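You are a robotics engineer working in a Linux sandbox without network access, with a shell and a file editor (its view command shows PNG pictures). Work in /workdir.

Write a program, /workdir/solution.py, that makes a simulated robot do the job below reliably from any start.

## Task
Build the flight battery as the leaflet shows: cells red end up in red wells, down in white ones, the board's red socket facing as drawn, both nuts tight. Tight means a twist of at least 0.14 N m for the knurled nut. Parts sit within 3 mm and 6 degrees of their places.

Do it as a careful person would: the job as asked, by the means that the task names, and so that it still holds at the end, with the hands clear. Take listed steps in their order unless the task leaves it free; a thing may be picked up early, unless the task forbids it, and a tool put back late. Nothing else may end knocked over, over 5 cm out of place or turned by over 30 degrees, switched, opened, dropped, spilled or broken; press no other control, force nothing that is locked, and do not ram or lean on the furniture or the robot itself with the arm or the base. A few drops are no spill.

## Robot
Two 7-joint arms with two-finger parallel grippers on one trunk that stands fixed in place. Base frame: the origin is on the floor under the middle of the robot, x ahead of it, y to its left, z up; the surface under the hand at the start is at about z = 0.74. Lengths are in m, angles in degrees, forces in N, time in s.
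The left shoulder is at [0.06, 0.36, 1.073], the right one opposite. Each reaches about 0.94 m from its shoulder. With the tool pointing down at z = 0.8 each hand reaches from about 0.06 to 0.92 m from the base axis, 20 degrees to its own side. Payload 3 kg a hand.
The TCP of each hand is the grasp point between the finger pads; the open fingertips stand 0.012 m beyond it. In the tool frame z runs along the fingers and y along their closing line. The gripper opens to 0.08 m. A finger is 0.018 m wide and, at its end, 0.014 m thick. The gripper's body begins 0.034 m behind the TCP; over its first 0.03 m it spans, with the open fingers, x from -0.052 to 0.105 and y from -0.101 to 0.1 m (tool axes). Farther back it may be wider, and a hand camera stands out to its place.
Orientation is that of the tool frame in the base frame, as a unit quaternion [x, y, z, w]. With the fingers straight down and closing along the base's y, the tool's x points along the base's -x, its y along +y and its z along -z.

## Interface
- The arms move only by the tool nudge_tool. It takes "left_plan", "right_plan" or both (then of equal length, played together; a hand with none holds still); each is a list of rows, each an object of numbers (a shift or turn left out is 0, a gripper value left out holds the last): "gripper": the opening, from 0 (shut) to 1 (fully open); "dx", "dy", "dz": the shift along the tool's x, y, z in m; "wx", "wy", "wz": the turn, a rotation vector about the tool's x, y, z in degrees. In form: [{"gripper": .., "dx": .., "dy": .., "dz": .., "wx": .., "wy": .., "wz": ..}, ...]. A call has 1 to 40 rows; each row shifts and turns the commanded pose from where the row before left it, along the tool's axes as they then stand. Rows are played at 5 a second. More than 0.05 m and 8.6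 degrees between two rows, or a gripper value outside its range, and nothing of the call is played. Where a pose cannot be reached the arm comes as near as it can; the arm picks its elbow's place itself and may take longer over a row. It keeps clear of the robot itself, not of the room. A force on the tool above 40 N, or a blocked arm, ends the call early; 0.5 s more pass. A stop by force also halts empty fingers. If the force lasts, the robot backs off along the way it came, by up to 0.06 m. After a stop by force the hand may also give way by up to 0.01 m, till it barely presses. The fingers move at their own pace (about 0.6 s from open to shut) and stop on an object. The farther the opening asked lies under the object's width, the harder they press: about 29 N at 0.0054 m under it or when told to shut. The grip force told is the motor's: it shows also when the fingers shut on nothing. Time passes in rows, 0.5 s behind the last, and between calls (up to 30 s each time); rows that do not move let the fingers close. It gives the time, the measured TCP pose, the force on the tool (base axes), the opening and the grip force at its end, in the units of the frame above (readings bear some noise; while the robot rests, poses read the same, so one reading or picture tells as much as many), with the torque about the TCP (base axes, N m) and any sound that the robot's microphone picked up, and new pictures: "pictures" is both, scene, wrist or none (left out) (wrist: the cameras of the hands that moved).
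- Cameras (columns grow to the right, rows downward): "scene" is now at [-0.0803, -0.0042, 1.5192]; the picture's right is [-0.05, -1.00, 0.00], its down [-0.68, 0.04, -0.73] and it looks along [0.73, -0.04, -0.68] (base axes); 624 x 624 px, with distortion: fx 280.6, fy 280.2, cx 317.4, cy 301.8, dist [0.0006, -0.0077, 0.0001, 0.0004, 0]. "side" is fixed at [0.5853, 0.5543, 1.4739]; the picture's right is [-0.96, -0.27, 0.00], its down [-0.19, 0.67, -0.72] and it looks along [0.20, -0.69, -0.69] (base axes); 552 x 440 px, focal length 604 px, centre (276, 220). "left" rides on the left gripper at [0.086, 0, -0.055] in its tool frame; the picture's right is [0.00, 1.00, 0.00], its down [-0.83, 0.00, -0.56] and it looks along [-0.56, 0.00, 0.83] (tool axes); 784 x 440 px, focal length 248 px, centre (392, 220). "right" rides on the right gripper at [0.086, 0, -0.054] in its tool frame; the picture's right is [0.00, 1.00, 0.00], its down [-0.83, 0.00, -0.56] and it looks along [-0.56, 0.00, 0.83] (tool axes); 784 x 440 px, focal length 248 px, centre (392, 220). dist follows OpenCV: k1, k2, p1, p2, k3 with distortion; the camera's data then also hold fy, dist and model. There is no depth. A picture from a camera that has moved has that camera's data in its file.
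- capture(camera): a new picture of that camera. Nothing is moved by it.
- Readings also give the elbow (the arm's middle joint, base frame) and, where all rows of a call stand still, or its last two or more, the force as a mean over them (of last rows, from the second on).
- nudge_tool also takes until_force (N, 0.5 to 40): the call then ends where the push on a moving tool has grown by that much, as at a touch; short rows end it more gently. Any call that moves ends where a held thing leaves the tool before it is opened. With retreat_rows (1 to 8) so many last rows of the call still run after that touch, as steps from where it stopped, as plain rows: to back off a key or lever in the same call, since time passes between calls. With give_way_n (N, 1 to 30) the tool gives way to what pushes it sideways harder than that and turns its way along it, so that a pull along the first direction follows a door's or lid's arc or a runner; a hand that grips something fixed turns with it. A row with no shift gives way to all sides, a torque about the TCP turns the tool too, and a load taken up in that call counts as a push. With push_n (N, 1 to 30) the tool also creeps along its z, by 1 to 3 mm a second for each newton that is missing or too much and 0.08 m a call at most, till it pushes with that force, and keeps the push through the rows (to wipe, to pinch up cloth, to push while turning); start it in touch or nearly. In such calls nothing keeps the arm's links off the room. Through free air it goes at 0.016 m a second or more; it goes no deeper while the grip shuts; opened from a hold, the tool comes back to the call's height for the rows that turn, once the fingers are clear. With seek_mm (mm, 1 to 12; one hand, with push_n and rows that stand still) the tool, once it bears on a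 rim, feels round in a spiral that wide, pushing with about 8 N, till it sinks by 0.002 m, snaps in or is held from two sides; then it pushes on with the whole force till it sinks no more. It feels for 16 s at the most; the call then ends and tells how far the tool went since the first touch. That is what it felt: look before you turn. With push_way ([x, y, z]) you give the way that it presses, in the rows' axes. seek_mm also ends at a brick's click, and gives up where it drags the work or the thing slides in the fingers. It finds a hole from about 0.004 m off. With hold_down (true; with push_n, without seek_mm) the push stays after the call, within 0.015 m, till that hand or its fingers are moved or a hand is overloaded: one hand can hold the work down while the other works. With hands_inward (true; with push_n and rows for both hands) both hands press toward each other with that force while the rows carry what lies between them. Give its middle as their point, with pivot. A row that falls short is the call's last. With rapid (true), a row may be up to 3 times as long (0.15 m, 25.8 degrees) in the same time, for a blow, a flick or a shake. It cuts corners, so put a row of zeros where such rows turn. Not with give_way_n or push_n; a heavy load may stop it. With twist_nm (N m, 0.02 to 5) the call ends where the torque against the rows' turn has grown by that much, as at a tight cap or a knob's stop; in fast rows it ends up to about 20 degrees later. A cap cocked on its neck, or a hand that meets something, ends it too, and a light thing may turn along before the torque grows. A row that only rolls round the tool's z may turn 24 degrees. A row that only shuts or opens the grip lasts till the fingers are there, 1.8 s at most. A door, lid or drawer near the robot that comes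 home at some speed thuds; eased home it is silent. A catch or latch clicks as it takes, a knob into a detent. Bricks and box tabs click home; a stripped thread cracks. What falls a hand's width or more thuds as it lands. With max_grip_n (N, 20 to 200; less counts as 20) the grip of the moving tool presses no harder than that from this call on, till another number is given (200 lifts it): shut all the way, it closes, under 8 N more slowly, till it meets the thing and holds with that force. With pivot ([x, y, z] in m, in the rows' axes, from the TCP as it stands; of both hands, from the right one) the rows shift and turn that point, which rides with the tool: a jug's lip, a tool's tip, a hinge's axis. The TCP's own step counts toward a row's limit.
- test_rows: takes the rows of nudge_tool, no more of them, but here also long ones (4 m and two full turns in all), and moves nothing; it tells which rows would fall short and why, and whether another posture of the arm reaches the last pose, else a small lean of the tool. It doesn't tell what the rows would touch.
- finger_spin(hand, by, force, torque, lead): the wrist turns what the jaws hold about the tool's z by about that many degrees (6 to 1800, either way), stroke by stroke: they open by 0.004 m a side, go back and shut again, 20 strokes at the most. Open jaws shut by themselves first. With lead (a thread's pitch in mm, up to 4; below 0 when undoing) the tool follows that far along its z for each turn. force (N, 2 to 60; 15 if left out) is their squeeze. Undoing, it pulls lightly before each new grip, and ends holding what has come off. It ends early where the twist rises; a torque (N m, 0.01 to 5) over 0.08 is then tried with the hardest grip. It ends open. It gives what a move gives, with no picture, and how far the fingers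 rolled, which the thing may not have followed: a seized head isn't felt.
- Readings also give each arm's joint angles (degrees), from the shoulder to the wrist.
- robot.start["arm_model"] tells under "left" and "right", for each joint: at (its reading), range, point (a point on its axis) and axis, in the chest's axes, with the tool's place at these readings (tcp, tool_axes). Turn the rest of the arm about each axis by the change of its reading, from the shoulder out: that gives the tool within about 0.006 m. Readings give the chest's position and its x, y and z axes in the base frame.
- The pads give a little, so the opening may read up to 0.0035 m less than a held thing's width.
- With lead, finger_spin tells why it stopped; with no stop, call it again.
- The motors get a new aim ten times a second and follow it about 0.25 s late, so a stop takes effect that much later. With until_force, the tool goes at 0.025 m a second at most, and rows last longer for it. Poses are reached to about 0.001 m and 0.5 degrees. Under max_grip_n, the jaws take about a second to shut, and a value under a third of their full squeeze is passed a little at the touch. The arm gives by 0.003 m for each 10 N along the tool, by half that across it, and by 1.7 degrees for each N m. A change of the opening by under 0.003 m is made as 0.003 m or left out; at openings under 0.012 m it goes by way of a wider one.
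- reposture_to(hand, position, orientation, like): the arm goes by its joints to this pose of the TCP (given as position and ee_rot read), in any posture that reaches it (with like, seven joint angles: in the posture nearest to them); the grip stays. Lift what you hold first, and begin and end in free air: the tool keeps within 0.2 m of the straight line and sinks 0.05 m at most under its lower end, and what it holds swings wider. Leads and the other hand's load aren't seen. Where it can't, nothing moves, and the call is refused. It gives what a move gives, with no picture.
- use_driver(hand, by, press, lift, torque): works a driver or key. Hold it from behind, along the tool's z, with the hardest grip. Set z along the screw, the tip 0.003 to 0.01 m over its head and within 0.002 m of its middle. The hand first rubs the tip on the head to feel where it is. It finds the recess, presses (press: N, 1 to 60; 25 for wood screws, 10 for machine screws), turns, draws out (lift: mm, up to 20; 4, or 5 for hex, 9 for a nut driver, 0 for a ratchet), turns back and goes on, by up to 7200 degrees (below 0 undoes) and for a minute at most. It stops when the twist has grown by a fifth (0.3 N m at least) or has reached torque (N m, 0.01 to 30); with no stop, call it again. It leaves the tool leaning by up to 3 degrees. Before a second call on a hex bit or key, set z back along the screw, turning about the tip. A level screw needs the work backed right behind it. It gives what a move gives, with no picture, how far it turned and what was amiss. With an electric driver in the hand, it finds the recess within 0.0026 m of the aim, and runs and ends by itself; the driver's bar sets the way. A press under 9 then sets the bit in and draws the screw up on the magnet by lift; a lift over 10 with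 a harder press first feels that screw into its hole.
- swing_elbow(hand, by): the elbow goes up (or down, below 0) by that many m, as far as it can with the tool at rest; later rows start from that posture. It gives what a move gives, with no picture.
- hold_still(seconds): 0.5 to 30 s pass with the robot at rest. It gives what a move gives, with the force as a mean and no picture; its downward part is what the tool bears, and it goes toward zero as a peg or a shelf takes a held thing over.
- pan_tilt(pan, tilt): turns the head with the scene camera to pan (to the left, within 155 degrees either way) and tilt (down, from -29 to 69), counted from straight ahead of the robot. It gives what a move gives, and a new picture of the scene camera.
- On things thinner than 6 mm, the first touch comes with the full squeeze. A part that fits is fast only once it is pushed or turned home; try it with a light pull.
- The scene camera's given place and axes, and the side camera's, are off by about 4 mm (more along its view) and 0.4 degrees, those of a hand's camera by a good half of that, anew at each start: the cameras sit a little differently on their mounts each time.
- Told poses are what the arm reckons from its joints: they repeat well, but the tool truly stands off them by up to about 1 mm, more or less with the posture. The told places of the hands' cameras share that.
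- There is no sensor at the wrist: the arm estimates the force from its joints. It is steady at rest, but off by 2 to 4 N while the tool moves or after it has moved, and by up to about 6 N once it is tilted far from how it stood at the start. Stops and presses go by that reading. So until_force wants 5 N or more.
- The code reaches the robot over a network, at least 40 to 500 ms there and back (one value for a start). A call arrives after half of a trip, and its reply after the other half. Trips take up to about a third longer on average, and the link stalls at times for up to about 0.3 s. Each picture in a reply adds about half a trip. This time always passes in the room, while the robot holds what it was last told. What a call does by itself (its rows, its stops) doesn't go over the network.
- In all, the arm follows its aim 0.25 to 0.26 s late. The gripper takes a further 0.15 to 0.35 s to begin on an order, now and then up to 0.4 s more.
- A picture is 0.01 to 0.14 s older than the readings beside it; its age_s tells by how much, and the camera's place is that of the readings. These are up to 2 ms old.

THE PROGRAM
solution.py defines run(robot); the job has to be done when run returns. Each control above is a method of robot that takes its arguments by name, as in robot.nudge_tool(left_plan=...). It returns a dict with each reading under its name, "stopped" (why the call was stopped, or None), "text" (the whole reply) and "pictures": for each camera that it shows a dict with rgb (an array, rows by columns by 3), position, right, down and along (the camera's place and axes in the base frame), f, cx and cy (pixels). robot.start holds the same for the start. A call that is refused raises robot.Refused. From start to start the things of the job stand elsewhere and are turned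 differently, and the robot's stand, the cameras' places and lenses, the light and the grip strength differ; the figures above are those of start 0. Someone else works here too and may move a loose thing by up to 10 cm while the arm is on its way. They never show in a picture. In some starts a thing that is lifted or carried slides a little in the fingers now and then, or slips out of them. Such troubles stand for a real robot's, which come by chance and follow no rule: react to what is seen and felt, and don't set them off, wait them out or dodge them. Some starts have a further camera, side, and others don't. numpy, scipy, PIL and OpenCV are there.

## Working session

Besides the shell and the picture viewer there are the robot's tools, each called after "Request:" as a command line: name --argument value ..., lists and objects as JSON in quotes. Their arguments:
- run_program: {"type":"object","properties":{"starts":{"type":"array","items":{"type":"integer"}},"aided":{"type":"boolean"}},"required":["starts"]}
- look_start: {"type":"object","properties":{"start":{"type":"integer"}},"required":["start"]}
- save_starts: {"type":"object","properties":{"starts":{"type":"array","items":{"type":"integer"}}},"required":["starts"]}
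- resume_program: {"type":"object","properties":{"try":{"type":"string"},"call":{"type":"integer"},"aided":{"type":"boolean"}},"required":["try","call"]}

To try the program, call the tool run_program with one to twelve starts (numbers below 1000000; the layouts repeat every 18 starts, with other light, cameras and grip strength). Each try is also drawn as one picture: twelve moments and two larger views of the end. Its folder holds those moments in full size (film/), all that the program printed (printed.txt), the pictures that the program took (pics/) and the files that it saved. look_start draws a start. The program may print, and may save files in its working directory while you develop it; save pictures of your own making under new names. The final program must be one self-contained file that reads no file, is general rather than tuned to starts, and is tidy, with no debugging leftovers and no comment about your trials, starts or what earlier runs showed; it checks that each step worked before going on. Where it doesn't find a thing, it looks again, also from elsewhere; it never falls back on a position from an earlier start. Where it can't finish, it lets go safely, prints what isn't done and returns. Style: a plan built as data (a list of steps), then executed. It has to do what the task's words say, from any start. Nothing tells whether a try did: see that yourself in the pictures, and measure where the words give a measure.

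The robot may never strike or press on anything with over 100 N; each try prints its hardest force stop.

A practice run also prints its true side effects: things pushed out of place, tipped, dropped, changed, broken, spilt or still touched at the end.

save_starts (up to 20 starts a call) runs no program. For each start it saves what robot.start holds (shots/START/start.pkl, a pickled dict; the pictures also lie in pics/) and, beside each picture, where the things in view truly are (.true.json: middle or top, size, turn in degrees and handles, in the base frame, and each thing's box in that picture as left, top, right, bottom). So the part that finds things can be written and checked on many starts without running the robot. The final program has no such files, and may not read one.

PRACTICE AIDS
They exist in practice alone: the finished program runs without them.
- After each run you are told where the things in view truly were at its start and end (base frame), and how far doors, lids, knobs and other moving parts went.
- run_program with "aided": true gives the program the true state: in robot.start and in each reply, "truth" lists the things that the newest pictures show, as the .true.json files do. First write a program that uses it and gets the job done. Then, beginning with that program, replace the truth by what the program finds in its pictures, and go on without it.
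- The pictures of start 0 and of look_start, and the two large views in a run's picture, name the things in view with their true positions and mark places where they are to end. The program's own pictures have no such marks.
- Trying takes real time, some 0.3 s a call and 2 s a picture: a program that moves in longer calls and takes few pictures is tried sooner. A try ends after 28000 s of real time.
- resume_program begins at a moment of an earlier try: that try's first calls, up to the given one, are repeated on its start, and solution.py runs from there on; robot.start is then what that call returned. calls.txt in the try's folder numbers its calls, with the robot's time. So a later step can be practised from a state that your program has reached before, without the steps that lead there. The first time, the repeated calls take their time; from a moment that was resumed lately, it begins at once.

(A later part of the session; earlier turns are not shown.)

View /workdir/view/a.png

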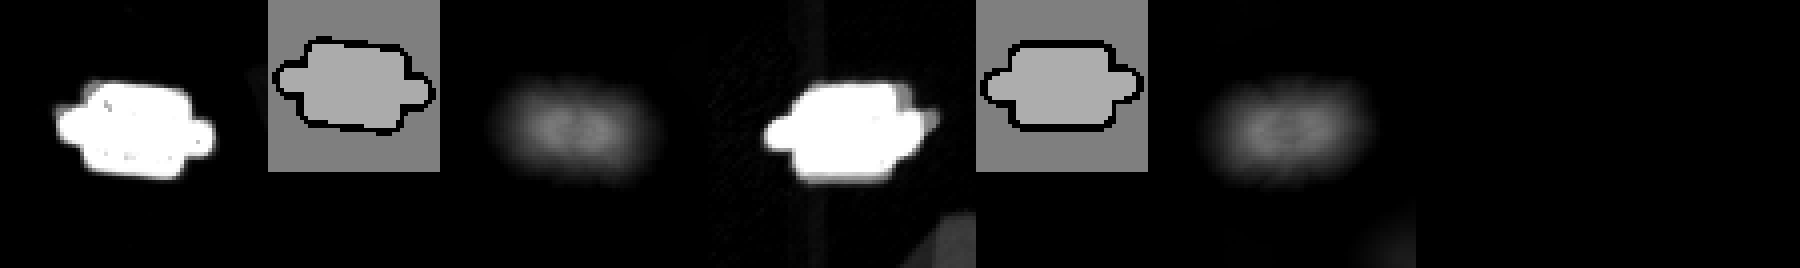

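```bash
cd /workdir; ls; ls src dev runs; cat src/a_geometry.py src/b_models.py
```

```text
dev
pics
runs
shots
solution.py
src
start0
view
dev:
allstarts.py
base0.py
base1.py
data.py
explore1.py
fcal.py
lib.py
logger.py
mont.py
t1.py
t2.py
t3.py
t4.py
t5.py
t6.py
vt.py

runs:
001_start0
003_start1
004_start12
005_start12
006_start12
007_start12
008_start12
009_start12
010_start12
011_start12
012_start12
013_start12
014_start12
015_start30

src:
a_geometry.py
b_models.py
c_vision.py
"""Builds the flight battery: six cells, the spacer, the board and two nuts.

The parts are found with the hand cameras by fitting simple solid models to
the pictures. Poses are 4 x 4 matrices in the base frame, lengths are in
metres and angles in degrees; the sizes of models are given in millimetres.
"""
import functools
import itertools
from dataclasses import dataclass, field, replace

import cv2
import numpy as np
from scipy import ndimage
from scipy.spatial.transform import Rotation

MM = 0.001
HANDS = ("left", "right")


# ---------------------------------------------------------------- geometry

def pose(position=(0, 0, 0), rotation=np.eye(3)):
    matrix = np.eye(4)
    matrix[:3, :3], matrix[:3, 3] = rotation, position
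    return matrix


def shift(x=0.0, y=0.0, z=0.0):
    return pose((x, y, z))


def turn(axis, degrees):
    return pose(rotation=Rotation.from_euler(axis, degrees, degrees=True).as_matrix())


def inverse(frame):
    return pose(-frame[:3, :3].T @ frame[:3, 3], frame[:3, :3].T)


def apply(frame, points):
    return np.asarray(points) @ frame[:3, :3].T + frame[:3, 3]


def unit(vectors):
    return vectors / np.maximum(np.linalg.norm(vectors, axis=-1, keepdims=True), 1e-12)


def wrap(degrees):
    return (degrees + 180) % 360 - 180


def heading(vector):
    return np.degrees(np.arctan2(vector[1], vector[0]))


def distance(a, b):
    return np.linalg.norm(a[:3, 3] - b[:3, 3])


def rotation_between(a, b):
    """Rotation vector in degrees, in the axes of a, that turns a into b."""
    return Rotation.from_matrix(a[:3, :3].T @ b[:3, :3]).as_rotvec(degrees=True)


def blend(a, b, share):
    part = Rotation.from_rotvec(share * rotation_between(a, b), degrees=True)
    return pose(a[:3, 3] + share * (b[:3, 3] - a[:3, 3]), a[:3, :3] @ part.as_matrix())


def flat(x, y, z, yaw=0.0):
    return shift(x, y, z) @ turn("z", yaw)


def downward(position, yaw=0.0, pitch=0.0):
    """Tool pose with the fingers down; a positive pitch leans them toward the camera."""
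    return flat(*position, yaw) @ turn("y", 180 + pitch)


# ------------------------------------------------------------------ models

@dataclass(frozen=True)
class Solid:
    """An upright prism whose outline is a rounded rectangle, in millimetres.

    colour names what its edges are found by. Of a "body" the silhouette is
    used, of a "rim" the top edge, and of a "lit" top the edge against its
    shaded flank; a "hole" is a gap in that colour.
    """
    x: float
    y: float
    length: float
    width: float
    corner: float
    low: float
    high: float
    colour: str = ""
    kind: str = "body"

    @property
    def filled(self):
        return self.kind != "hole"

    def outside(self, points):
        """Signed distance of points from the outline, seen from above."""
        inner = np.array([self.length, self.width]) / 2 - self.corner
        q = np.abs(points[..., :2] - (self.x, self.y)) - inner
        return np.linalg.norm(np.maximum(q, 0), axis=-1) + np.minimum(q.max(-1), 0) - self.corner

    def outline(self, spacing=2.5):
        """Points around the outline and their outward normals."""
        a, b = self.length / 2 - self.corner, self.width / 2 - self.corner
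        points, normals = [], []
        for quarter, (along, across) in enumerate([(b, a), (a, b)] * 2):
            out = turn("z", 90 * quarter)[:2, :2]
            count = round(2 * along / spacing)
            for t in (np.arange(count) + 0.5) / max(count, 1):
                points.append(out @ (across + self.corner, (2 * t - 1) * along))
                normals.append(out[:, 0])
            count = max(round(self.corner * np.pi / 2 / spacing), 5) if self.corner else 0
            for t in (np.arange(count) + 0.5) / max(count, 1):
                normal = out @ (np.cos(t * np.pi / 2), np.sin(t * np.pi / 2))
                points.append(out @ (across, along) + self.corner * normal)
                normals.append(normal)
        return np.array(points) + (self.x, self.y), np.array(normals)

    def edges(self, eye):
        """Edge points as seen from the eye, their tangents, and the way out of the colour."""
        points, normals = cached_outline(self)
        facing = ((eye[:2] - points) * normals).sum(1) > 0
        outward = np.c_[normals, np.zeros(len(normals))] * (-1 if self.kind == "hole" else 1)
        tangents = np.cross((0, 0, 1), outward)
        top = np.c_[points, np.full(len(points), self.high)]
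        if self.kind == "lit":
            return top[facing], tangents[facing], outward[facing]
        if self.kind != "body":
            return top, tangents, outward
        foot = np.c_[points, np.full(len(points), self.low)]
        upper, lower = facing != (eye[2] > self.high), facing != (eye[2] < self.low)
        parts = [(top[upper], tangents[upper], outward[upper] + (0, 0, 1)),
                 (foot[lower], tangents[lower], outward[lower] - (0, 0, 1))]
        if self.length == self.width == 2 * self.corner:
            toward = eye[:2] - (self.x, self.y)
            spread = np.arccos(min(self.corner / np.linalg.norm(toward), 1))
            heights = np.arange(self.low + 1.5, self.high - 1, 2.0)
            for angle in np.radians(heading(toward)) + np.array([-spread, spread]):
                out = np.tile((np.cos(angle), np.sin(angle), 0), (len(heights), 1))
                line = out * self.corner + (self.x, self.y, 0) + np.outer(heights, (0, 0, 1))
                parts.append((line, np.tile((0, 0, 1.0), (len(heights), 1)), out))
        return tuple(np.vstack(column) for column in zip(*parts))

    def hides(self, points, eye, margin):
        """Which points lie behind or inside this solid as seen from the eye."""
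        middle = np.array([self.x, self.y, (self.low + self.high) / 2])
        half = np.array([self.length, self.width, self.high - self.low]) / 2 + margin
        ray = eye - points
        ray[np.abs(ray) < 1e-9] = 1e-9
        a, b = (middle - half - points) / ray, (middle + half - points) / ray
        enter, leave = np.minimum(a, b).max(1).clip(0), np.maximum(a, b).min(1)
        halfway = points + ray * ((enter + leave) / 2)[:, None]
        return (enter < np.minimum(leave, 1)) & (self.outside(halfway) < margin)

    def corners(self, margin=0.0):
        return np.array([(self.x + a * (self.length / 2 + margin), self.y + b * (self.width / 2 + margin), z)
                         for a in (-1, 1) for b in (-1, 1) for z in (self.low - margin, self.high + margin)])

    def raised(self, by, colour=None):
        return replace(self, low=self.low + by, high=self.high + by,
                       colour=self.colour if colour is None else colour)


cached_outline = functools.lru_cache(maxsize=None)(Solid.outline)


def disc(x, y, diameter, low, high, colour="", kind="body"):
    return Solid(x, y, diameter, diameter, diameter / 2, low, high, colour, kind)


def stacked(solids, height, colour=None):
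    return tuple(solid.raised(height, colour) for solid in solids)


STUDS = (-48.0, 48.0)
STUD_TOP = 80.0
WELLS = {(x, y): "red" if (x == 0) == (y > 0) else "white"
         for y in (-17.5, 17.5) for x in (-24.0, 0.0, 24.0)}
WELL_TOP, WELL_FLOOR = 22.0, 4.7
CELL_END, CELL_WIDTH = 32.5, 18.0
SPACER_SEAT, SPACER_HEIGHT = 60.0, 11.0
BOARD_SEAT, BOARD_HEIGHT = 71.0, 2.2
NUT_SEAT, NUT_HEIGHT = 73.2, 13.0

BASE = (Solid(0, 0, 117.4, 73.5, 0, 1, 4, "green"), Solid(0, 0, 72, 58, 11, 4, 21),
        *(disc(x, y, 23.4, 21, WELL_TOP, colour, "rim") for (x, y), colour in WELLS.items()),
        *(disc(x, 0, 4, 4, STUD_TOP) for x in STUDS))
CELL = (disc(0, 0, CELL_WIDTH, -CELL_END, 20.5, "blue"), disc(0, 0, CELL_WIDTH, 20.5, CELL_END, "red"),
        disc(0, 0, 7, CELL_END, CELL_END, "red", "hole"), disc(0, 0, 14, -CELL_END, -CELL_END, "blue", "hole"))
SPACER = (Solid(0, 0, 72, 58, 9, 0, SPACER_HEIGHT, "amber"),
          Solid(0, 0, 112, 20, 10, 0, SPACER_HEIGHT, "amber"),
          *(disc(x, y, 12.4, 0, SPACER_HEIGHT, "amber", "hole") for x, y in WELLS),
          *(disc(x, 0, 5.3, 0, SPACER_HEIGHT, "amber", "hole") for x in STUDS))
BOARD = (Solid(0, 0, 72, 58, 9, 0, BOARD_HEIGHT, "green"),
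         Solid(0, 0, 114, 20, 10, 0, BOARD_HEIGHT, "green"),
         Solid(0, 0, 24, 16, 0, BOARD_HEIGHT, 17, "amber"),
         Solid(0, -24, 21, 6, 0, BOARD_HEIGHT, 8, "red"))
NUT = (disc(0, 0, 19.6, 0, NUT_HEIGHT, "white", "lit"), disc(0, 0, 4.4, 0, NUT_HEIGHT, "white", "hole"))


@dataclass(frozen=True, eq=False)
class Rest:
    """One way in which a part can rest on the table."""
    name: str
    solids: tuple       # the part's model
    lie: np.ndarray     # the model's frame over the table
    top: tuple          # what it looks like from above
    period: int         # the turn after which it looks the same; 0 if it is round


RESTS = {
    "base": [Rest("base", BASE, np.eye(4), BASE, 360)],
    "spacer": [Rest("spacer", SPACER, np.eye(4), SPACER[:2], 180)],
    "board": [Rest("board", BOARD, np.eye(4), BOARD, 360)],
    "nut": [Rest("nut", NUT, np.eye(4), (), 0)],
    "cell": [
        Rest("cell", CELL, shift(z=0.0345),
             (disc(0, 0, 18, 0, 67, "red"), disc(0, 0, 7, 0, 67, "red", "hole")), 0),
        Rest("cell", CELL, shift(z=0.0345) @ turn("x", 180),
             (disc(0, 0, 18, 0, 67, "blue"), disc(0, 0, 13, 0, 67, "blue", "hole")), 0),
        Rest("cell", CELL, shift(z=0.009) @ turn("y", 90),
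             (Solid(-6, 0, 53, 18, 0, 0, 10, "blue"), Solid(26.5, 0, 12, 18, 0, 0, 10, "red")), 360)],
}


def finger_solids(opening):
    """The fingers in the tool's frame."""
    half = opening / MM / 2
    return tuple(Solid(0, side * (half + thick / 2), 18, thick, 0, low, high)
                 for side in (-1, 1) for thick, low, high in ((14, -9, 12), (20, -21, -9), (27, -34, -21)))
```

```bash
cd /workdir; cat src/c_vision.py; cat dev/lib.py dev/data.py dev/logger.py
```

```text
# ------------------------------------------------------------------ vision

FULL_COLOUR = {"green": 0.05, "red": 0.12, "amber": 0.12, "blue": 0.08}


class View:
    """A hand camera's picture, with the pose it was taken from."""

    def __init__(self, picture, tool, mount, opening, balance):
        self.tool, self.opening = tool, opening
        self.eye = tool @ mount
        self.focus = picture["f"]
        self.centre = np.array([picture["cx"], picture["cy"]]) - 0.5
        self.rgb = picture["rgb"].astype(np.float32) * balance
        self.in_front = [(finger_solids(opening), tool)]
        self.layers = {}

    def project(self, points):
        local = apply(inverse(self.eye), points)
        return self.centre + self.focus * local[..., :2] / np.maximum(local[..., 2:], 1e-3)

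    def within(self, pixels, border=3):
        return ((pixels > border) & (pixels < np.array(self.rgb.shape[1::-1]) - 1 - border)).all(-1)

    def amount(self, colour):
        """How much of the colour each pixel holds, in grey levels."""
        if colour not in self.layers:
            r, g, b = cv2.split(self.rgb)
            self.layers[colour] = np.maximum(0, {
                "green": lambda: g - np.maximum(r, b),
                "red": lambda: r - g - np.abs(g - b),
                "amber": lambda: np.minimum(r, g) - b,
                "blue": lambda: b - np.maximum(r, g),
                "black": lambda: 255 - (r + g + b) / 3,
                "white": lambda: np.minimum(np.minimum(r, g), b),
            }[colour]())
        return self.layers[colour]

    def share(self, colour):
        """From 0 where a pixel lacks the colour to 1 where it plainly has it."""
        return (self.amount(colour) / (self.rgb.sum(2) + 30) / FULL_COLOUR[colour]).clip(0, 1)

    def sample(self, layer, pixels):
        pixels = pixels.astype(np.float32)
        return cv2.remap(layer, pixels[..., 0], pixels[..., 1], cv2.INTER_LINEAR,
                         borderMode=cv2.BORDER_REPLICATE)

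    def open_pixels(self):
        """1 where the fingers, and what they hold, leave the picture free."""
        mask = np.ones(self.rgb.shape[:2], np.float32)
        for solids, frame in self.in_front:
            for solid in solids:
                corners = self.project(apply(frame, solid.corners(1.5) * MM)).round().astype(np.int32)
                cv2.fillConvexPoly(mask, cv2.convexHull(corners), 0)
        return mask

    def from_above(self, layer, points):
        """The layer's values at a grid of points, and where the view has any."""
        pixels = self.project(points)
        return self.sample(layer, pixels), self.within(pixels) * (self.sample(self.open_pixels(), pixels) > 0.99)

    def hidden(self, points, things, margin):
        """Which points the things, given as solids with their pose, hide from this view."""
        hidden = np.zeros(len(points), bool)
        for solids, frame in things:
            back = inverse(frame)
            local, eye = apply(back, points) / MM, apply(back, self.eye[:3, 3]) / MM
            for solid in solids:
                if solid.filled:
                    hidden |= solid.hides(local, eye, margin)
        return hidden


def visible_edges(view, solids, frame, others=()):
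    """The model's edges that the view can show: points, tangents, ways out and colours."""
    eye = apply(inverse(frame), view.eye[:3, 3]) / MM
    found = []
    for solid in solids:
        if solid.colour:
            points, tangents, outward = solid.edges(eye)
            beside = points + 0.3 * outward + 0.1 * unit(eye - points)
            keep = np.ones(len(points), bool)
            for other in solids:
                if other is not solid and other.filled:
                    keep &= ~other.hides(beside, eye, 0.0)
            found.append((points[keep] * MM, tangents[keep], outward[keep], np.full(keep.sum(), solid.colour)))
    points, tangents, outward, colours = (np.concatenate(column) for column in zip(*found))
    world = apply(frame, points)
    keep = view.within(view.project(world)) & ~view.hidden(world, [*view.in_front, *others], 1.0)
    return points[keep], tangents[keep], outward[keep], colours[keep]


def match_edges(view, frame, edges, reach):
    """Seeks each edge across itself: its normal in the picture, its offset, and whether it showed."""
    points, tangents, outward, colours = edges
    pixels = view.project(apply(frame, points))
    along = unit(view.project(apply(frame, points + 1e-4 * tangents)) - pixels)
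    normals = along[:, ::-1] * (1, -1)
    out = view.project(apply(frame, points + 1e-4 * outward)) - pixels
    normals *= np.sign((out * normals).sum(1))[:, None]
    steps = np.arange(-reach - 1.5, reach + 1.6, 0.5)
    lines = pixels[:, None] + steps[:, None] * normals[:, None]
    falls = np.zeros((len(points), len(steps) - 4))
    for colour in set(colours):
        mine = colours == colour
        profile = sum(view.sample(view.amount(colour), lines[mine] + side * along[mine, None])
                      for side in (-1, 0, 1)) / 3
        falls[mine] = profile[:, :-4] + profile[:, 1:-3] - profile[:, 3:-1] - profile[:, 4:]
    nearness = 1 - 0.5 * (steps[3:-3] / reach) ** 2
    best = (falls[:, 1:-1] * nearness).argmax(1) + 1
    before, peak, after = (falls[np.arange(len(best)), best + k] for k in (-1, 0, 1))
    offsets = steps[best + 2] + (0.25 * (before - after) / np.minimum(before - 2 * peak + after, -1e-6)).clip(-1, 1)
    showed = (peak > np.where(np.isin(colours, ("white", "black")), 25, 10)) & (peak >= np.maximum(before, after) * 0.97)
    return normals, offsets, showed


@dataclass
class Fit:
    pose: np.ndarray
    quality: float      # the share of the visible edges that lie where the model has them
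    count: int          # how many edge points that are


def fit(views, solids, start, spread, others=(), reaches=(6, 4, 3, 2, 2), edges_of=visible_edges):
    """Moves the model onto its edges in the views.

    spread tells how far off the start may be, along the model's axes in
    millimetres and about them in degrees.
    """
    scale = np.array(spread, float) * np.repeat([MM, np.pi / 180], 3)
    frame, moved = start, np.zeros(6)
    for reach in reaches:
        slopes, offsets, seen = [], [], 0
        for view in views:
            edges = edges_of(view, solids, frame, others)
            if not len(edges[0]):
                continue
            normals, offset, showed = match_edges(view, frame, edges, reach)
            points, normals = edges[0][showed], normals[showed]
            here = view.project(apply(frame, points))
            nudges = [np.tile(axis, (len(points), 1)) for axis in np.eye(3)]
            nudges += [np.cross(axis, points) for axis in np.eye(3)]
            slopes.append(np.column_stack([((view.project(apply(frame, points + 1e-5 * nudge)) - here)
                                            * normals).sum(1) / 1e-5 for nudge in nudges]) * scale)
            offsets.append(offset[showed])
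            seen += len(showed)
        if sum(map(len, offsets)) < 6:
            return Fit(start, 0.0, 0)
        slopes, offsets = np.vstack(slopes), np.concatenate(offsets)
        step = np.zeros(6)
        for tolerance in np.linspace(reach, max(reach / 4, 0.5), 5):
            weights = 1 / (1 + ((offsets - slopes @ step) / tolerance) ** 2) ** 2
            step = np.linalg.solve(slopes.T @ (slopes * weights[:, None]) + np.eye(6),
                                   slopes.T @ (weights * offsets) - moved)
        moved += step
        change = moved * scale
        frame = start @ pose(change[:3], Rotation.from_rotvec(change[3:]).as_matrix())
    count = int((np.abs(offsets - slopes @ step) < 1.0).sum())
    return Fit(frame, count / seen, count)


def pad_edges(view, *_):
    """The edges of the black finger pads that face the hand's camera."""
    half = view.opening / MM / 2
    front, back, top, tip = 8.9, -7.65, -5.9, 9.5
    rows = []
    for side in (-1, 1):
        rows += [((front, side * (half + 9.43), z), (0, 0, 1), (0, side, 0)) for z in np.linspace(-4, 8, 12)]
        rows += [((x, side * (half + 7.97), top), (1, 0, 0), (0, side, 0)) for x in np.linspace(-6, 7, 12)]
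        for y in side * (half + np.linspace(1.5, 7, 6)):
            rows += [((front, y, tip), (0, 1, 0), (0, 0, 1)), ((back, y, top), (0, 1, 0), (-1, 0, 0))]
    points, tangents, outward = np.array(rows, float).transpose(1, 0, 2)
    return points * MM, tangents, outward, np.full(len(rows), "black")


def true_mount(view):
    """Where the camera really sits on the tool, judged by the fingers it sees; None if they don't show."""
    starts = [view.tool @ shift(0, y, z) for y in (0, -3 * MM, 3 * MM) for z in (0, -3 * MM, 3 * MM)]
    best = max((fit([view], (), start, (4, 4, 4, 0.25, 0.01, 0.25), reaches=(10, 6, 4, 2, 2), edges_of=pad_edges)
                for start in starts), key=lambda result: result.quality)
    return inverse(best.pose) @ view.eye if best.quality > 0.65 else None


def table_grid(window, step, z):
    xs, ys = np.arange(window[0], window[1], step), np.arange(window[2], window[3], step)
    return np.stack(np.meshgrid(xs, ys, [z], indexing="ij"), -1)[:, :, 0]


def around(frame, radius):
    x, y = frame[:2, 3]
    return x - radius, x + radius, y - radius, y + radius


def stencil(top, colour, height, yaw, step):
    """Weights that respond to the colour inside the top faces at this height and to its lack beside them."""
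    reach = max(np.hypot(abs(s.x) + s.length / 2, abs(s.y) + s.width / 2) for s in top) + 6
    ticks = np.arange(-round(reach * MM / step), round(reach * MM / step) + 1) * step / MM
    points = np.stack(np.meshgrid(ticks, ticks, indexing="ij"), -1) @ turn("z", yaw)[:2, :2]

    def nearest(solids):
        return np.min([s.outside(points) for s in solids] + [np.full(points.shape[:2], np.inf)], 0)

    mine = [s for s in top if (s.colour, s.high) == (colour, height)]
    faces, holes = nearest([s for s in mine if s.filled]), nearest([s for s in mine if not s.filled])
    covers = nearest([s for s in top if s.filled and s.high > height])
    alike = nearest([s for s in top if s.filled and s.colour == colour])
    inside = (faces < 0) & (holes > 0) & (covers > 0)
    if any(s.kind == "rim" for s in mine):
        inside &= faces > -3
    lacks = [area / area.sum() for area in ((faces < 5) & (alike > 0), holes < 0) if area.any()]
    return (inside / inside.sum() - sum(lacks) / len(lacks)).astype(np.float32) if inside.any() else None


def mean_from_above(views, layer_of, points):
    values, known = zip(*(view.from_above(layer_of(view), points) for view in views))
    return (np.sum(np.multiply(values, known), 0) / np.sum(known, 0).clip(1)).astype(np.float32)


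def colour_scores(views, top, points, step, yaws):
    """How well the top faces' colours are met at each grid point, for each yaw."""
    faces = {(s.colour, s.high) for s in top if s.filled and s.colour in FULL_COLOUR}
    maps = {(colour, height): mean_from_above(views, lambda view: view.share(colour), points + (0, 0, height * MM))
            for colour, height in faces}
    scores = []
    for yaw in yaws:
        stencils = {face: stencil(top, *face, yaw, step) for face in faces}
        scores.append(np.mean([cv2.filter2D(maps[face], -1, weights)
                               for face, weights in stencils.items() if weights is not None], 0))
    return np.array(scores)


def nut_scores(views, points, step):
    """How much each grid point looks like a dark hole in a plain, bright ring."""
    ticks = np.arange(-6, 7) * step / MM
    ring = (np.abs(np.hypot(*np.meshgrid(ticks, ticks)) - 5.8) < 0.8).astype(np.uint8)
    scores = []
    for view in views:
        grey = view.amount("white") / np.median(view.amount("white"))
        level, known = view.from_above(grey, points + (0, 0, NUT_HEIGHT * MM))
        darkest, brightest = cv2.erode(level, ring), cv2.dilate(level, ring)
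        score = (darkest - level - (brightest - darkest) / 2) / darkest.clip(0.7)
        scores.append(3 * score.clip(0, 0.4) * cv2.erode(known.astype(np.uint8), ring))
    return np.max(scores, 0, keepdims=True)


def scan(views, resting, table, window, most):
    """Likely places of a part resting within the window, the likeliest first."""
    step = 3 * MM if resting.period else 1.25 * MM
    points, yaws = table_grid(window, step, table), range(0, resting.period or 1, 10)
    scores = colour_scores(views, resting.top, points, step, yaws) if resting.top else nut_scores(views, points, step)
    best, which = scores.max(0), scores.argmax(0)
    peaks = np.argwhere((best == ndimage.maximum_filter(best, 9)) & (best > 0.1))
    peaks = sorted(map(tuple, peaks), key=lambda peak: -best[peak])[:most]
    return [(best[peak], flat(*points[peak], yaws[which[peak]])) for peak in peaks]
import sys, glob
sys.path.insert(0,'/workdir/dev')
from data import *
import types
_src=''.join(open(f).read() for f in sorted(glob.glob('/workdir/src/[a-z]_*.py')))
open('/tmp/sol_all.py','w').write(_src)
sys.path.insert(0,'/tmp')
from sol_all import *
np.set_printoptions(suppress=True,precision=2,linewidth=200)
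def tool_of(e,h): return pose(e[h+'_position'],Rotation.from_quat(e[h+'_ee_rot']).as_matrix())
def cam_of(c): return pose(c['position'],np.column_stack([c['right'],c['down'],c['along']]))
def wb(im):
    m=np.median(im[40:280,150:630].reshape(-1,3),0); return (m.mean()/m).astype(np.float32)
def overlay(view,solids,frame,others=(),k=5,pad=12,edges_of=visible_edges):
    E=edges_of(view,solids,frame,others); uv=view.project(apply(frame,E[0]))
    n,off,ok=match_edges(view,frame,E,2)
    lo=np.maximum(np.floor(uv.min(0)-pad),0).astype(int); hi=np.ceil(uv.max(0)+pad).astype(int)
    im=cv2.resize(view.rgb[lo[1]:hi[1],lo[0]:hi[0]].clip(0,255).astype(np.uint8),None,fx=k,fy=k,interpolation=cv2.INTER_CUBIC)
    for p,o,g in zip(uv,off,ok):
        q=((p-lo+0.5)*k-0.5); cv2.circle(im,(int(round(q[0])),int(round(q[1]))),1,(0,255,255) if g and abs(o)<1 else (255,0,255),-1)
    return im
def sheet(ims,path='/workdir/view/a.png',W=1800):
    rows=[];cur=[];w=0
    for im in ims:
        if w+im.shape[1]>W and cur: rows.append(cur);cur=[];w=0
        cur.append(im);w+=im.shape[1]
    rows.append(cur)
    out=[]
    for r in rows:
        H=max(i.shape[0] for i in r); row=np.zeros((H,max(W,sum(i.shape[1] for i in r)),3),np.uint8); x=0
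        for i in r: row[:i.shape[0],x:x+i.shape[1]]=i; x+=i.shape[1]
        out.append(row[:,:W])
    Image.fromarray(np.vstack(out)).save(path)
def show(T): return '%s yaw %.2f tilt %s'%(T[:3,3]*1000,heading(T[:3,0]),np.degrees(T[:2,2]))
def start_views(s):
    d=start(s); V=[]
    for h in HANDS:
        c=d['pictures'][h]; T=tool_of(d,h); M=inverse(T)@cam_of(c); bal=wb(c['rgb'])
        M2=true_mount(View(c,T,M,d[h+'_gripper_width'],bal))
        V.append(View(c,T,M2,d[h+'_gripper_width'],bal)); V[-1].D=M2@inverse(M)
    return V
def start_truth(s):
    out={}
    for f in glob.glob(f'/workdir/shots/{s}/pics/*.true.json'):
        j=json.load(open(f))
        for v in j.values():
            if isinstance(v,list):
                for t in v:
                    if isinstance(t,dict) and 'centre' in t: out[(t['name'],tuple(t['centre']))]=t
    return list(out.values())
import pickle, glob, numpy as np, json
from PIL import Image
def replies(run):
    """replies of a run that have pictures, with rgb attached"""
    d=sorted(glob.glob(f'/workdir/runs/{run}*'))[-1]
    L=pickle.load(open(d+'/log.pkl','rb'))
    files={}
    for f in sorted(glob.glob(d+'/pics/*.json')):
        if 'true' in f: continue
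        j=json.load(open(f)); cam=f[:-5].split('_')[-1]
        files.setdefault(cam,[]).append((np.array(j['position']),j.get('age_s'),f[:-5]+'.png'))
    out=[]
    for i,e in enumerate(L):
        for cam,c in e['pictures'].items():
            for k,(p,age,f) in enumerate(files.get(cam,[])):
                if np.abs(p-c['position']).max()<2e-4:
                    c['file']=f; files[cam]=files[cam][k+1:]; break
        e['i']=i
        if e['pictures']: out.append(e)
    return out
def rgb(e,cam):
    c=e['pictures'][cam]
    if 'rgb' not in c: c['rgb']=np.array(Image.open(c['file']).convert('RGB'))
    return c
def start(s): return pickle.load(open(f'/workdir/shots/{s}/start.pkl','rb'))
import pickle as _pk
class Logger:
    def __init__(s,robot):
        s._r=robot; s.start=robot.start; s.Refused=robot.Refused; s.log=[]; s._keep('start',{},robot.start)
    def _keep(s,name,k,rep):
        e={a:b for a,b in rep.items() if a!='pictures'}
        e['pictures']={c:{a:b for a,b in p.items() if a!='rgb'} for c,p in rep.get('pictures',{}).items()}
        e['call']=name; e['args']=k; s.log.append(e)
    def save(s): _pk.dump(s.log,open('log.pkl','wb'))
    def __getattr__(s,name):
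        f=getattr(s._r,name)
        def g(**k):
            rep=f(**k); s._keep(name,k,rep); return rep
        return g
```

```bash
cd /workdir; cat dev/base1.py; cat solution.py | tail -80; cat dev/t6.py; cat dev/t5.py
```

```text
import numpy as np, json
from scipy.spatial.transform import Rotation as Rot
np.set_printoptions(suppress=True,precision=4,linewidth=200)
def down(yaw=0.0, pitch=0.0, roll=0.0):
    R0=np.array([[-1,0,0],[0,1,0],[0,0,-1.0]])
    return Rot.from_euler('z',yaw,degrees=True).as_matrix()@R0@Rot.from_euler('y',pitch,degrees=True).as_matrix()@Rot.from_euler('x',roll,degrees=True).as_matrix()
def rz(a): return Rot.from_euler('z',a,degrees=True).as_matrix()
class B:
    def __init__(s,robot):
        s.r=robot; s.last=robot.start; s.cmd={h:s.pose(h) for h in ('left','right')}; s.T=robot.start.get('truth')
    def pose(s,h):
        return np.array(s.last[h+'_position']),Rot.from_quat(s.last[h+'_ee_rot']).as_matrix()
    def rows(s,p0,R0,p,R,step=0.04,ang=8):
        rv=Rot.from_matrix(R0.T@R).as_rotvec()
        n=int(max(1,np.ceil(np.linalg.norm(p-p0)/step),np.ceil(np.degrees(np.linalg.norm(rv))/ang)))
        rows=[];Rc=R0
        for i in range(n):
            d=Rc.T@(p-p0)/n; w=np.degrees(rv/n)
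            rows.append(dict(dx=d[0],dy=d[1],dz=d[2],wx=w[0],wy=w[1],wz=w[2]))
            Rc=Rc@Rot.from_rotvec(rv/n).as_matrix()
        return rows
    def show(s,h,tag=''):
        l=s.last
        print(tag,h[0],l[h+'_position'],'F',l[h+'_contact_force'],'T',l[h+'_wrist_torque'],'w',l[h+'_gripper_width'],l[h+'_grasp_force'],l['stopped'],l['t'])
        for line in l['text'].split('\n'):
            if not line.startswith(('left_','right_','t:','chest','head','right joints','left joints','pictures')): print('   |',line)
    def move(s,h,p,R=None,step=0.04,grip=None,still=0,via=(),tag='',**k):
        p=np.array(p,float); p0,R0=s.cmd[h]; rows=[]
        if R is None: R=R0
        for q in via:
            q=np.array(q,float); rows+=s.rows(p0,R0,q,R,step); p0,R0=q,R
        rows+=s.rows(p0,R0,p,R,step)
        if grip is not None: rows[0]['gripper']=grip/0.08
        rows+=[{'dx':0.0}]*still
        while len(rows)>40:
            s.r.nudge_tool(**{h+'_plan':rows[:40]}); rows=rows[40:]
        s.last=s.r.nudge_tool(**{h+'_plan':rows},**k)
        p1,R1=s.pose(h)
        s.cmd[h]=(p,R) if np.linalg.norm(p1-p)<0.003 and not s.last['stopped'] else (p1,R1)
        s.show(h,'%s err %s %s'%(tag,np.round((p1-p)*1000,1),np.round(np.degrees(Rot.from_matrix(R1@R.T).as_rotvec()),2)))
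        return s.last
    def nudge(s,h,rows,tag='',sync=False,**k):
        s.last=s.r.nudge_tool(**{h+'_plan':rows},**k); s.show(h,tag)
        if sync: s.cmd[h]=s.pose(h)
        return s.last
    def grip(s,h,w,**k):
        return s.nudge(h,[{'gripper':w/0.08}],'grip',**k)
    def truth(s,name):
        return [t for t in s.last.get('truth',[]) if t['name']==name]
def tr(b):
    print('     ',' | '.join('%s %s %d %d %s'%(t['name'][:4],t['centre'],t['yaw'],t['tilt'],t['foot_top_z']) for t in b.last['truth'] if t['name'] in('knurled nut','pack base','contact board')))
def yaw_of(b,h):
    R=b.pose(h)[1]; return np.degrees(np.arctan2(-R[1,0],-R[0,0]))
def turn(b,h,deg,per=24,lead=0.0007,**k):
    n=int(np.ceil(abs(deg)/per))
    b.nudge(h,[{'wz':deg/n,'dz':lead*deg/n/360}]*n,'turn %d'%deg,**k); print('      yaw',round(yaw_of(b,h),1))
def spin(b,h,**k):
    b.last=b.r.finger_spin(hand=h,**k); b.show(h,'spin'); b.cmd[h]=b.pose(h)
    b.last=b.r.nudge_tool(**{h+'_plan':[{'dx':0}]},pictures='wrist'); tr(b)
    def truth(s,name):
        return [t for t in s.last.get('truth',[]) if t['name']==name]
def tr(b):
    print('     ',' | '.join('%s %s %d %d %s'%(t['name'][:4],t['centre'],t['yaw'],t['tilt'],t['foot_top_z']) for t in b.last['truth'] if t['name'] in('knurled nut','pack base','contact board')))
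def yaw_of(b,h):
    R=b.pose(h)[1]; return np.degrees(np.arctan2(-R[1,0],-R[0,0]))
def turn(b,h,deg,per=24,lead=0.0007,**k):
    n=int(np.ceil(abs(deg)/per))
    b.nudge(h,[{'wz':deg/n,'dz':lead*deg/n/360}]*n,'turn %d'%deg,**k); print('      yaw',round(yaw_of(b,h),1))
def spin(b,h,**k):
    b.last=b.r.finger_spin(hand=h,**k); b.show(h,'spin'); b.cmd[h]=b.pose(h)
    b.last=b.r.nudge_tool(**{h+'_plan':[{'dx':0}]},pictures='wrist'); tr(b)
import pickle as _pk
class Logger:
    def __init__(s,robot):
        s._r=robot; s.start=robot.start; s.Refused=robot.Refused; s.log=[]; s._keep('start',{},robot.start)
    def _keep(s,name,k,rep):
        e={a:b for a,b in rep.items() if a!='pictures'}
        e['pictures']={c:{a:b for a,b in p.items() if a!='rgb'} for c,p in rep.get('pictures',{}).items()}
        e['call']=name; e['args']=k; s.log.append(e)
    def save(s): _pk.dump(s.log,open('log.pkl','wb'))
    def __getattr__(s,name):
        f=getattr(s._r,name)
        def g(**k):
            rep=f(**k); s._keep(name,k,rep); return rep
        return g
def run(robot):
    robot=Logger(robot)
    try: go(robot)
    finally: robot.save()
def tt(b,name):
    print('   >>',[(t['centre'],t['yaw'],t['tilt'],t['foot_top_z']) for t in b.truth(name)])
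def go(robot):
    b=B(robot)
    T=robot.start['truth']
    base=[t for t in T if t['name']=='pack base'][0]; c=np.array(base['centre']); yaw=base['yaw']
    b.move('left',[0.45,0.40,1.05],down(0))
    for h,yaws,park in(('right',(-60,0,90,180),[0.45,-0.4,1.05]),('left',(60,0,-90,-180),[0.45,0.4,1.05])):
        for y in yaws:
            for z,off in((0.87,0.05),(1.0,0.0)):
                R=down(y)
                b.move(h,np.array([c[0],c[1],z])-off*R[:,0],R,still=2,pictures='wrist')
        b.move(h,park,down(0),pictures='wrist')
    h='right'
    for rel in (90,0):
        b.move(h,[c[0]-0.02,c[1],0.95],down(0),pictures='wrist')
        base=b.truth('pack base')[0]; c=np.array(base['centre']); yaw=base['yaw']; tt(b,'pack base')
        s=c+0.048*rz(yaw)[:,0]
        y=(yaw+rel+180)%360-180
        if y<-80:y+=180
        b.move(h,[s[0],s[1],0.86],down(y),grip=0.03)
        b.move(h,[s[0],s[1],0.80],step=0.02,still=1)
        b.grip(h,0,pictures='wrist')
        b.move(h,[s[0],s[1],0.84],step=0.01,still=2,pictures='wrist'); tt(b,'pack base')
        b.move(h,[s[0]+0.05,s[1],0.84],down(y+60),step=0.02,still=2,pictures='wrist'); tt(b,'pack base')
        b.move(h,[s[0],s[1],0.84],down(y),step=0.02,still=2,pictures='wrist'); tt(b,'pack base')
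        b.move(h,[s[0],s[1],0.795],step=0.004,until_force=6)
        b.grip(h,0.03)
        b.move(h,[s[0],s[1],0.9],pictures='wrist'); tt(b,'pack base')
    nut=min((t for t in T if t['name']=='knurled nut'),key=lambda t:t['centre'][0]); n=np.array(nut['centre'])
    for dx in (0.002,-0.002,0.004):
        b.move(h,[n[0],n[1],0.85],down(0),grip=0.04,pictures='wrist')
        n=np.array(min(b.truth('knurled nut'),key=lambda t:t['centre'][0])['centre']); tt(b,'knurled nut')
        b.move(h,[n[0]+dx,n[1],0.76]); b.move(h,[n[0]+dx,n[1],0.7555],step=0.003,still=1,pictures='wrist')
        b.grip(h,0,pictures='wrist'); tt(b,'knurled nut')
        b.move(h,[n[0]+dx,n[1],0.78],still=2,pictures='wrist'); tt(b,'knurled nut')
        b.move(h,[n[0]+dx,n[1],0.756],step=0.004); b.grip(h,0.04)
    b.move(h,[0.45,-0.4,1.05],down(0))
    h='left'
    cells=sorted((np.array(t['centre']) for t in T if t['name']=='flight cell'),key=lambda p:p[0])
    hy=[t for t in T if t['name']=='cell holder'][0]['yaw']
    for n,pitch in ((cells[0],-8),(cells[1],-15),(cells[2],-25)):
        R=down(hy+90,pitch)
        b.move(h,[n[0],n[1],0.88],R,grip=0.03,pictures='wrist')
        b.move(h,[n[0],n[1],0.802],step=0.02,still=1,pictures='wrist')
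        b.grip(h,0,pictures='wrist'); 
        b.move(h,[n[0],n[1],0.812],step=0.005,still=2,pictures='wrist')
        b.move(h,[n[0],n[1],0.89],step=0.02,still=4,pictures='wrist'); print([(t['centre'],t['tilt']) for t in b.truth('flight cell') if t['centre'][2]>0.8],b.pose(h)[0])
        b.move(h,[n[0],n[1],0.83],step=0.02); b.move(h,[n[0],n[1],0.803],step=0.004,until_force=6); b.grip(h,0.03)
        b.move(h,[n[0],n[1],0.88])
from lib import *
ims=[]
for s in (2,12):
    V=start_views(s); T=start_truth(s); c=[t for t in T if t['name']=='cell spacer'][0]
    w=around(flat(*c['centre']),0.1); P=table_grid(w,0.003,0.74)
    m=mean_from_above(V,lambda v:v.share('amber'),P+(0,0,0.011))
    st=stencil(SPACER[:2],'amber',11.0,c['yaw'],0.003)
    sc=colour_scores(V,SPACER[:2],P,0.003,range(0,180,10)).max(0)
    for a in (m,st/np.abs(st).max()/2+0.5,sc.clip(0,1)):
        ims.append(cv2.resize(np.dstack([(a*255).astype(np.uint8)]*3),None,fx=4,fy=4,interpolation=cv2.INTER_NEAREST))
sheet(ims)
from lib import *
import time
NAME={'base':'pack base','spacer':'cell spacer','board':'contact board','nut':'knurled nut','cell':'flight cell'}
for s in (1,2,3,4,5,10,12,16,17):
    V=start_views(s); T=start_truth(s); print('start',s)
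    for name in ('spacer','nut'):
        for k,r in enumerate(RESTS[name]):
            t=time.time(); out=[]
            for sc,P in scan(V,r,0.74,(0.45,1.0,-0.55,0.5),most=(12 if not r.period else 3)):
                tilt=(0.01,0.01,6) if k<2 else (6,0.01,0.01)
                F=fit(V,r.solids,P@r.lie,(4,4,2,*tilt))
                d=min([np.linalg.norm(F.pose[:2,3]-t['centre'][:2]) for t in T if t['name']==NAME[name]]+[9])
                out.append('%.2f/%.2f%s'%(sc,F.quality,'[%.1f]'%(d*1000) if d<0.008 else '(%.2f,%.2f)'%tuple(P[:2,3]) if F.quality>0.5 else ''))
            print('  ',name,k,'%.1fs'%(time.time()-t),' '.join(out))
```

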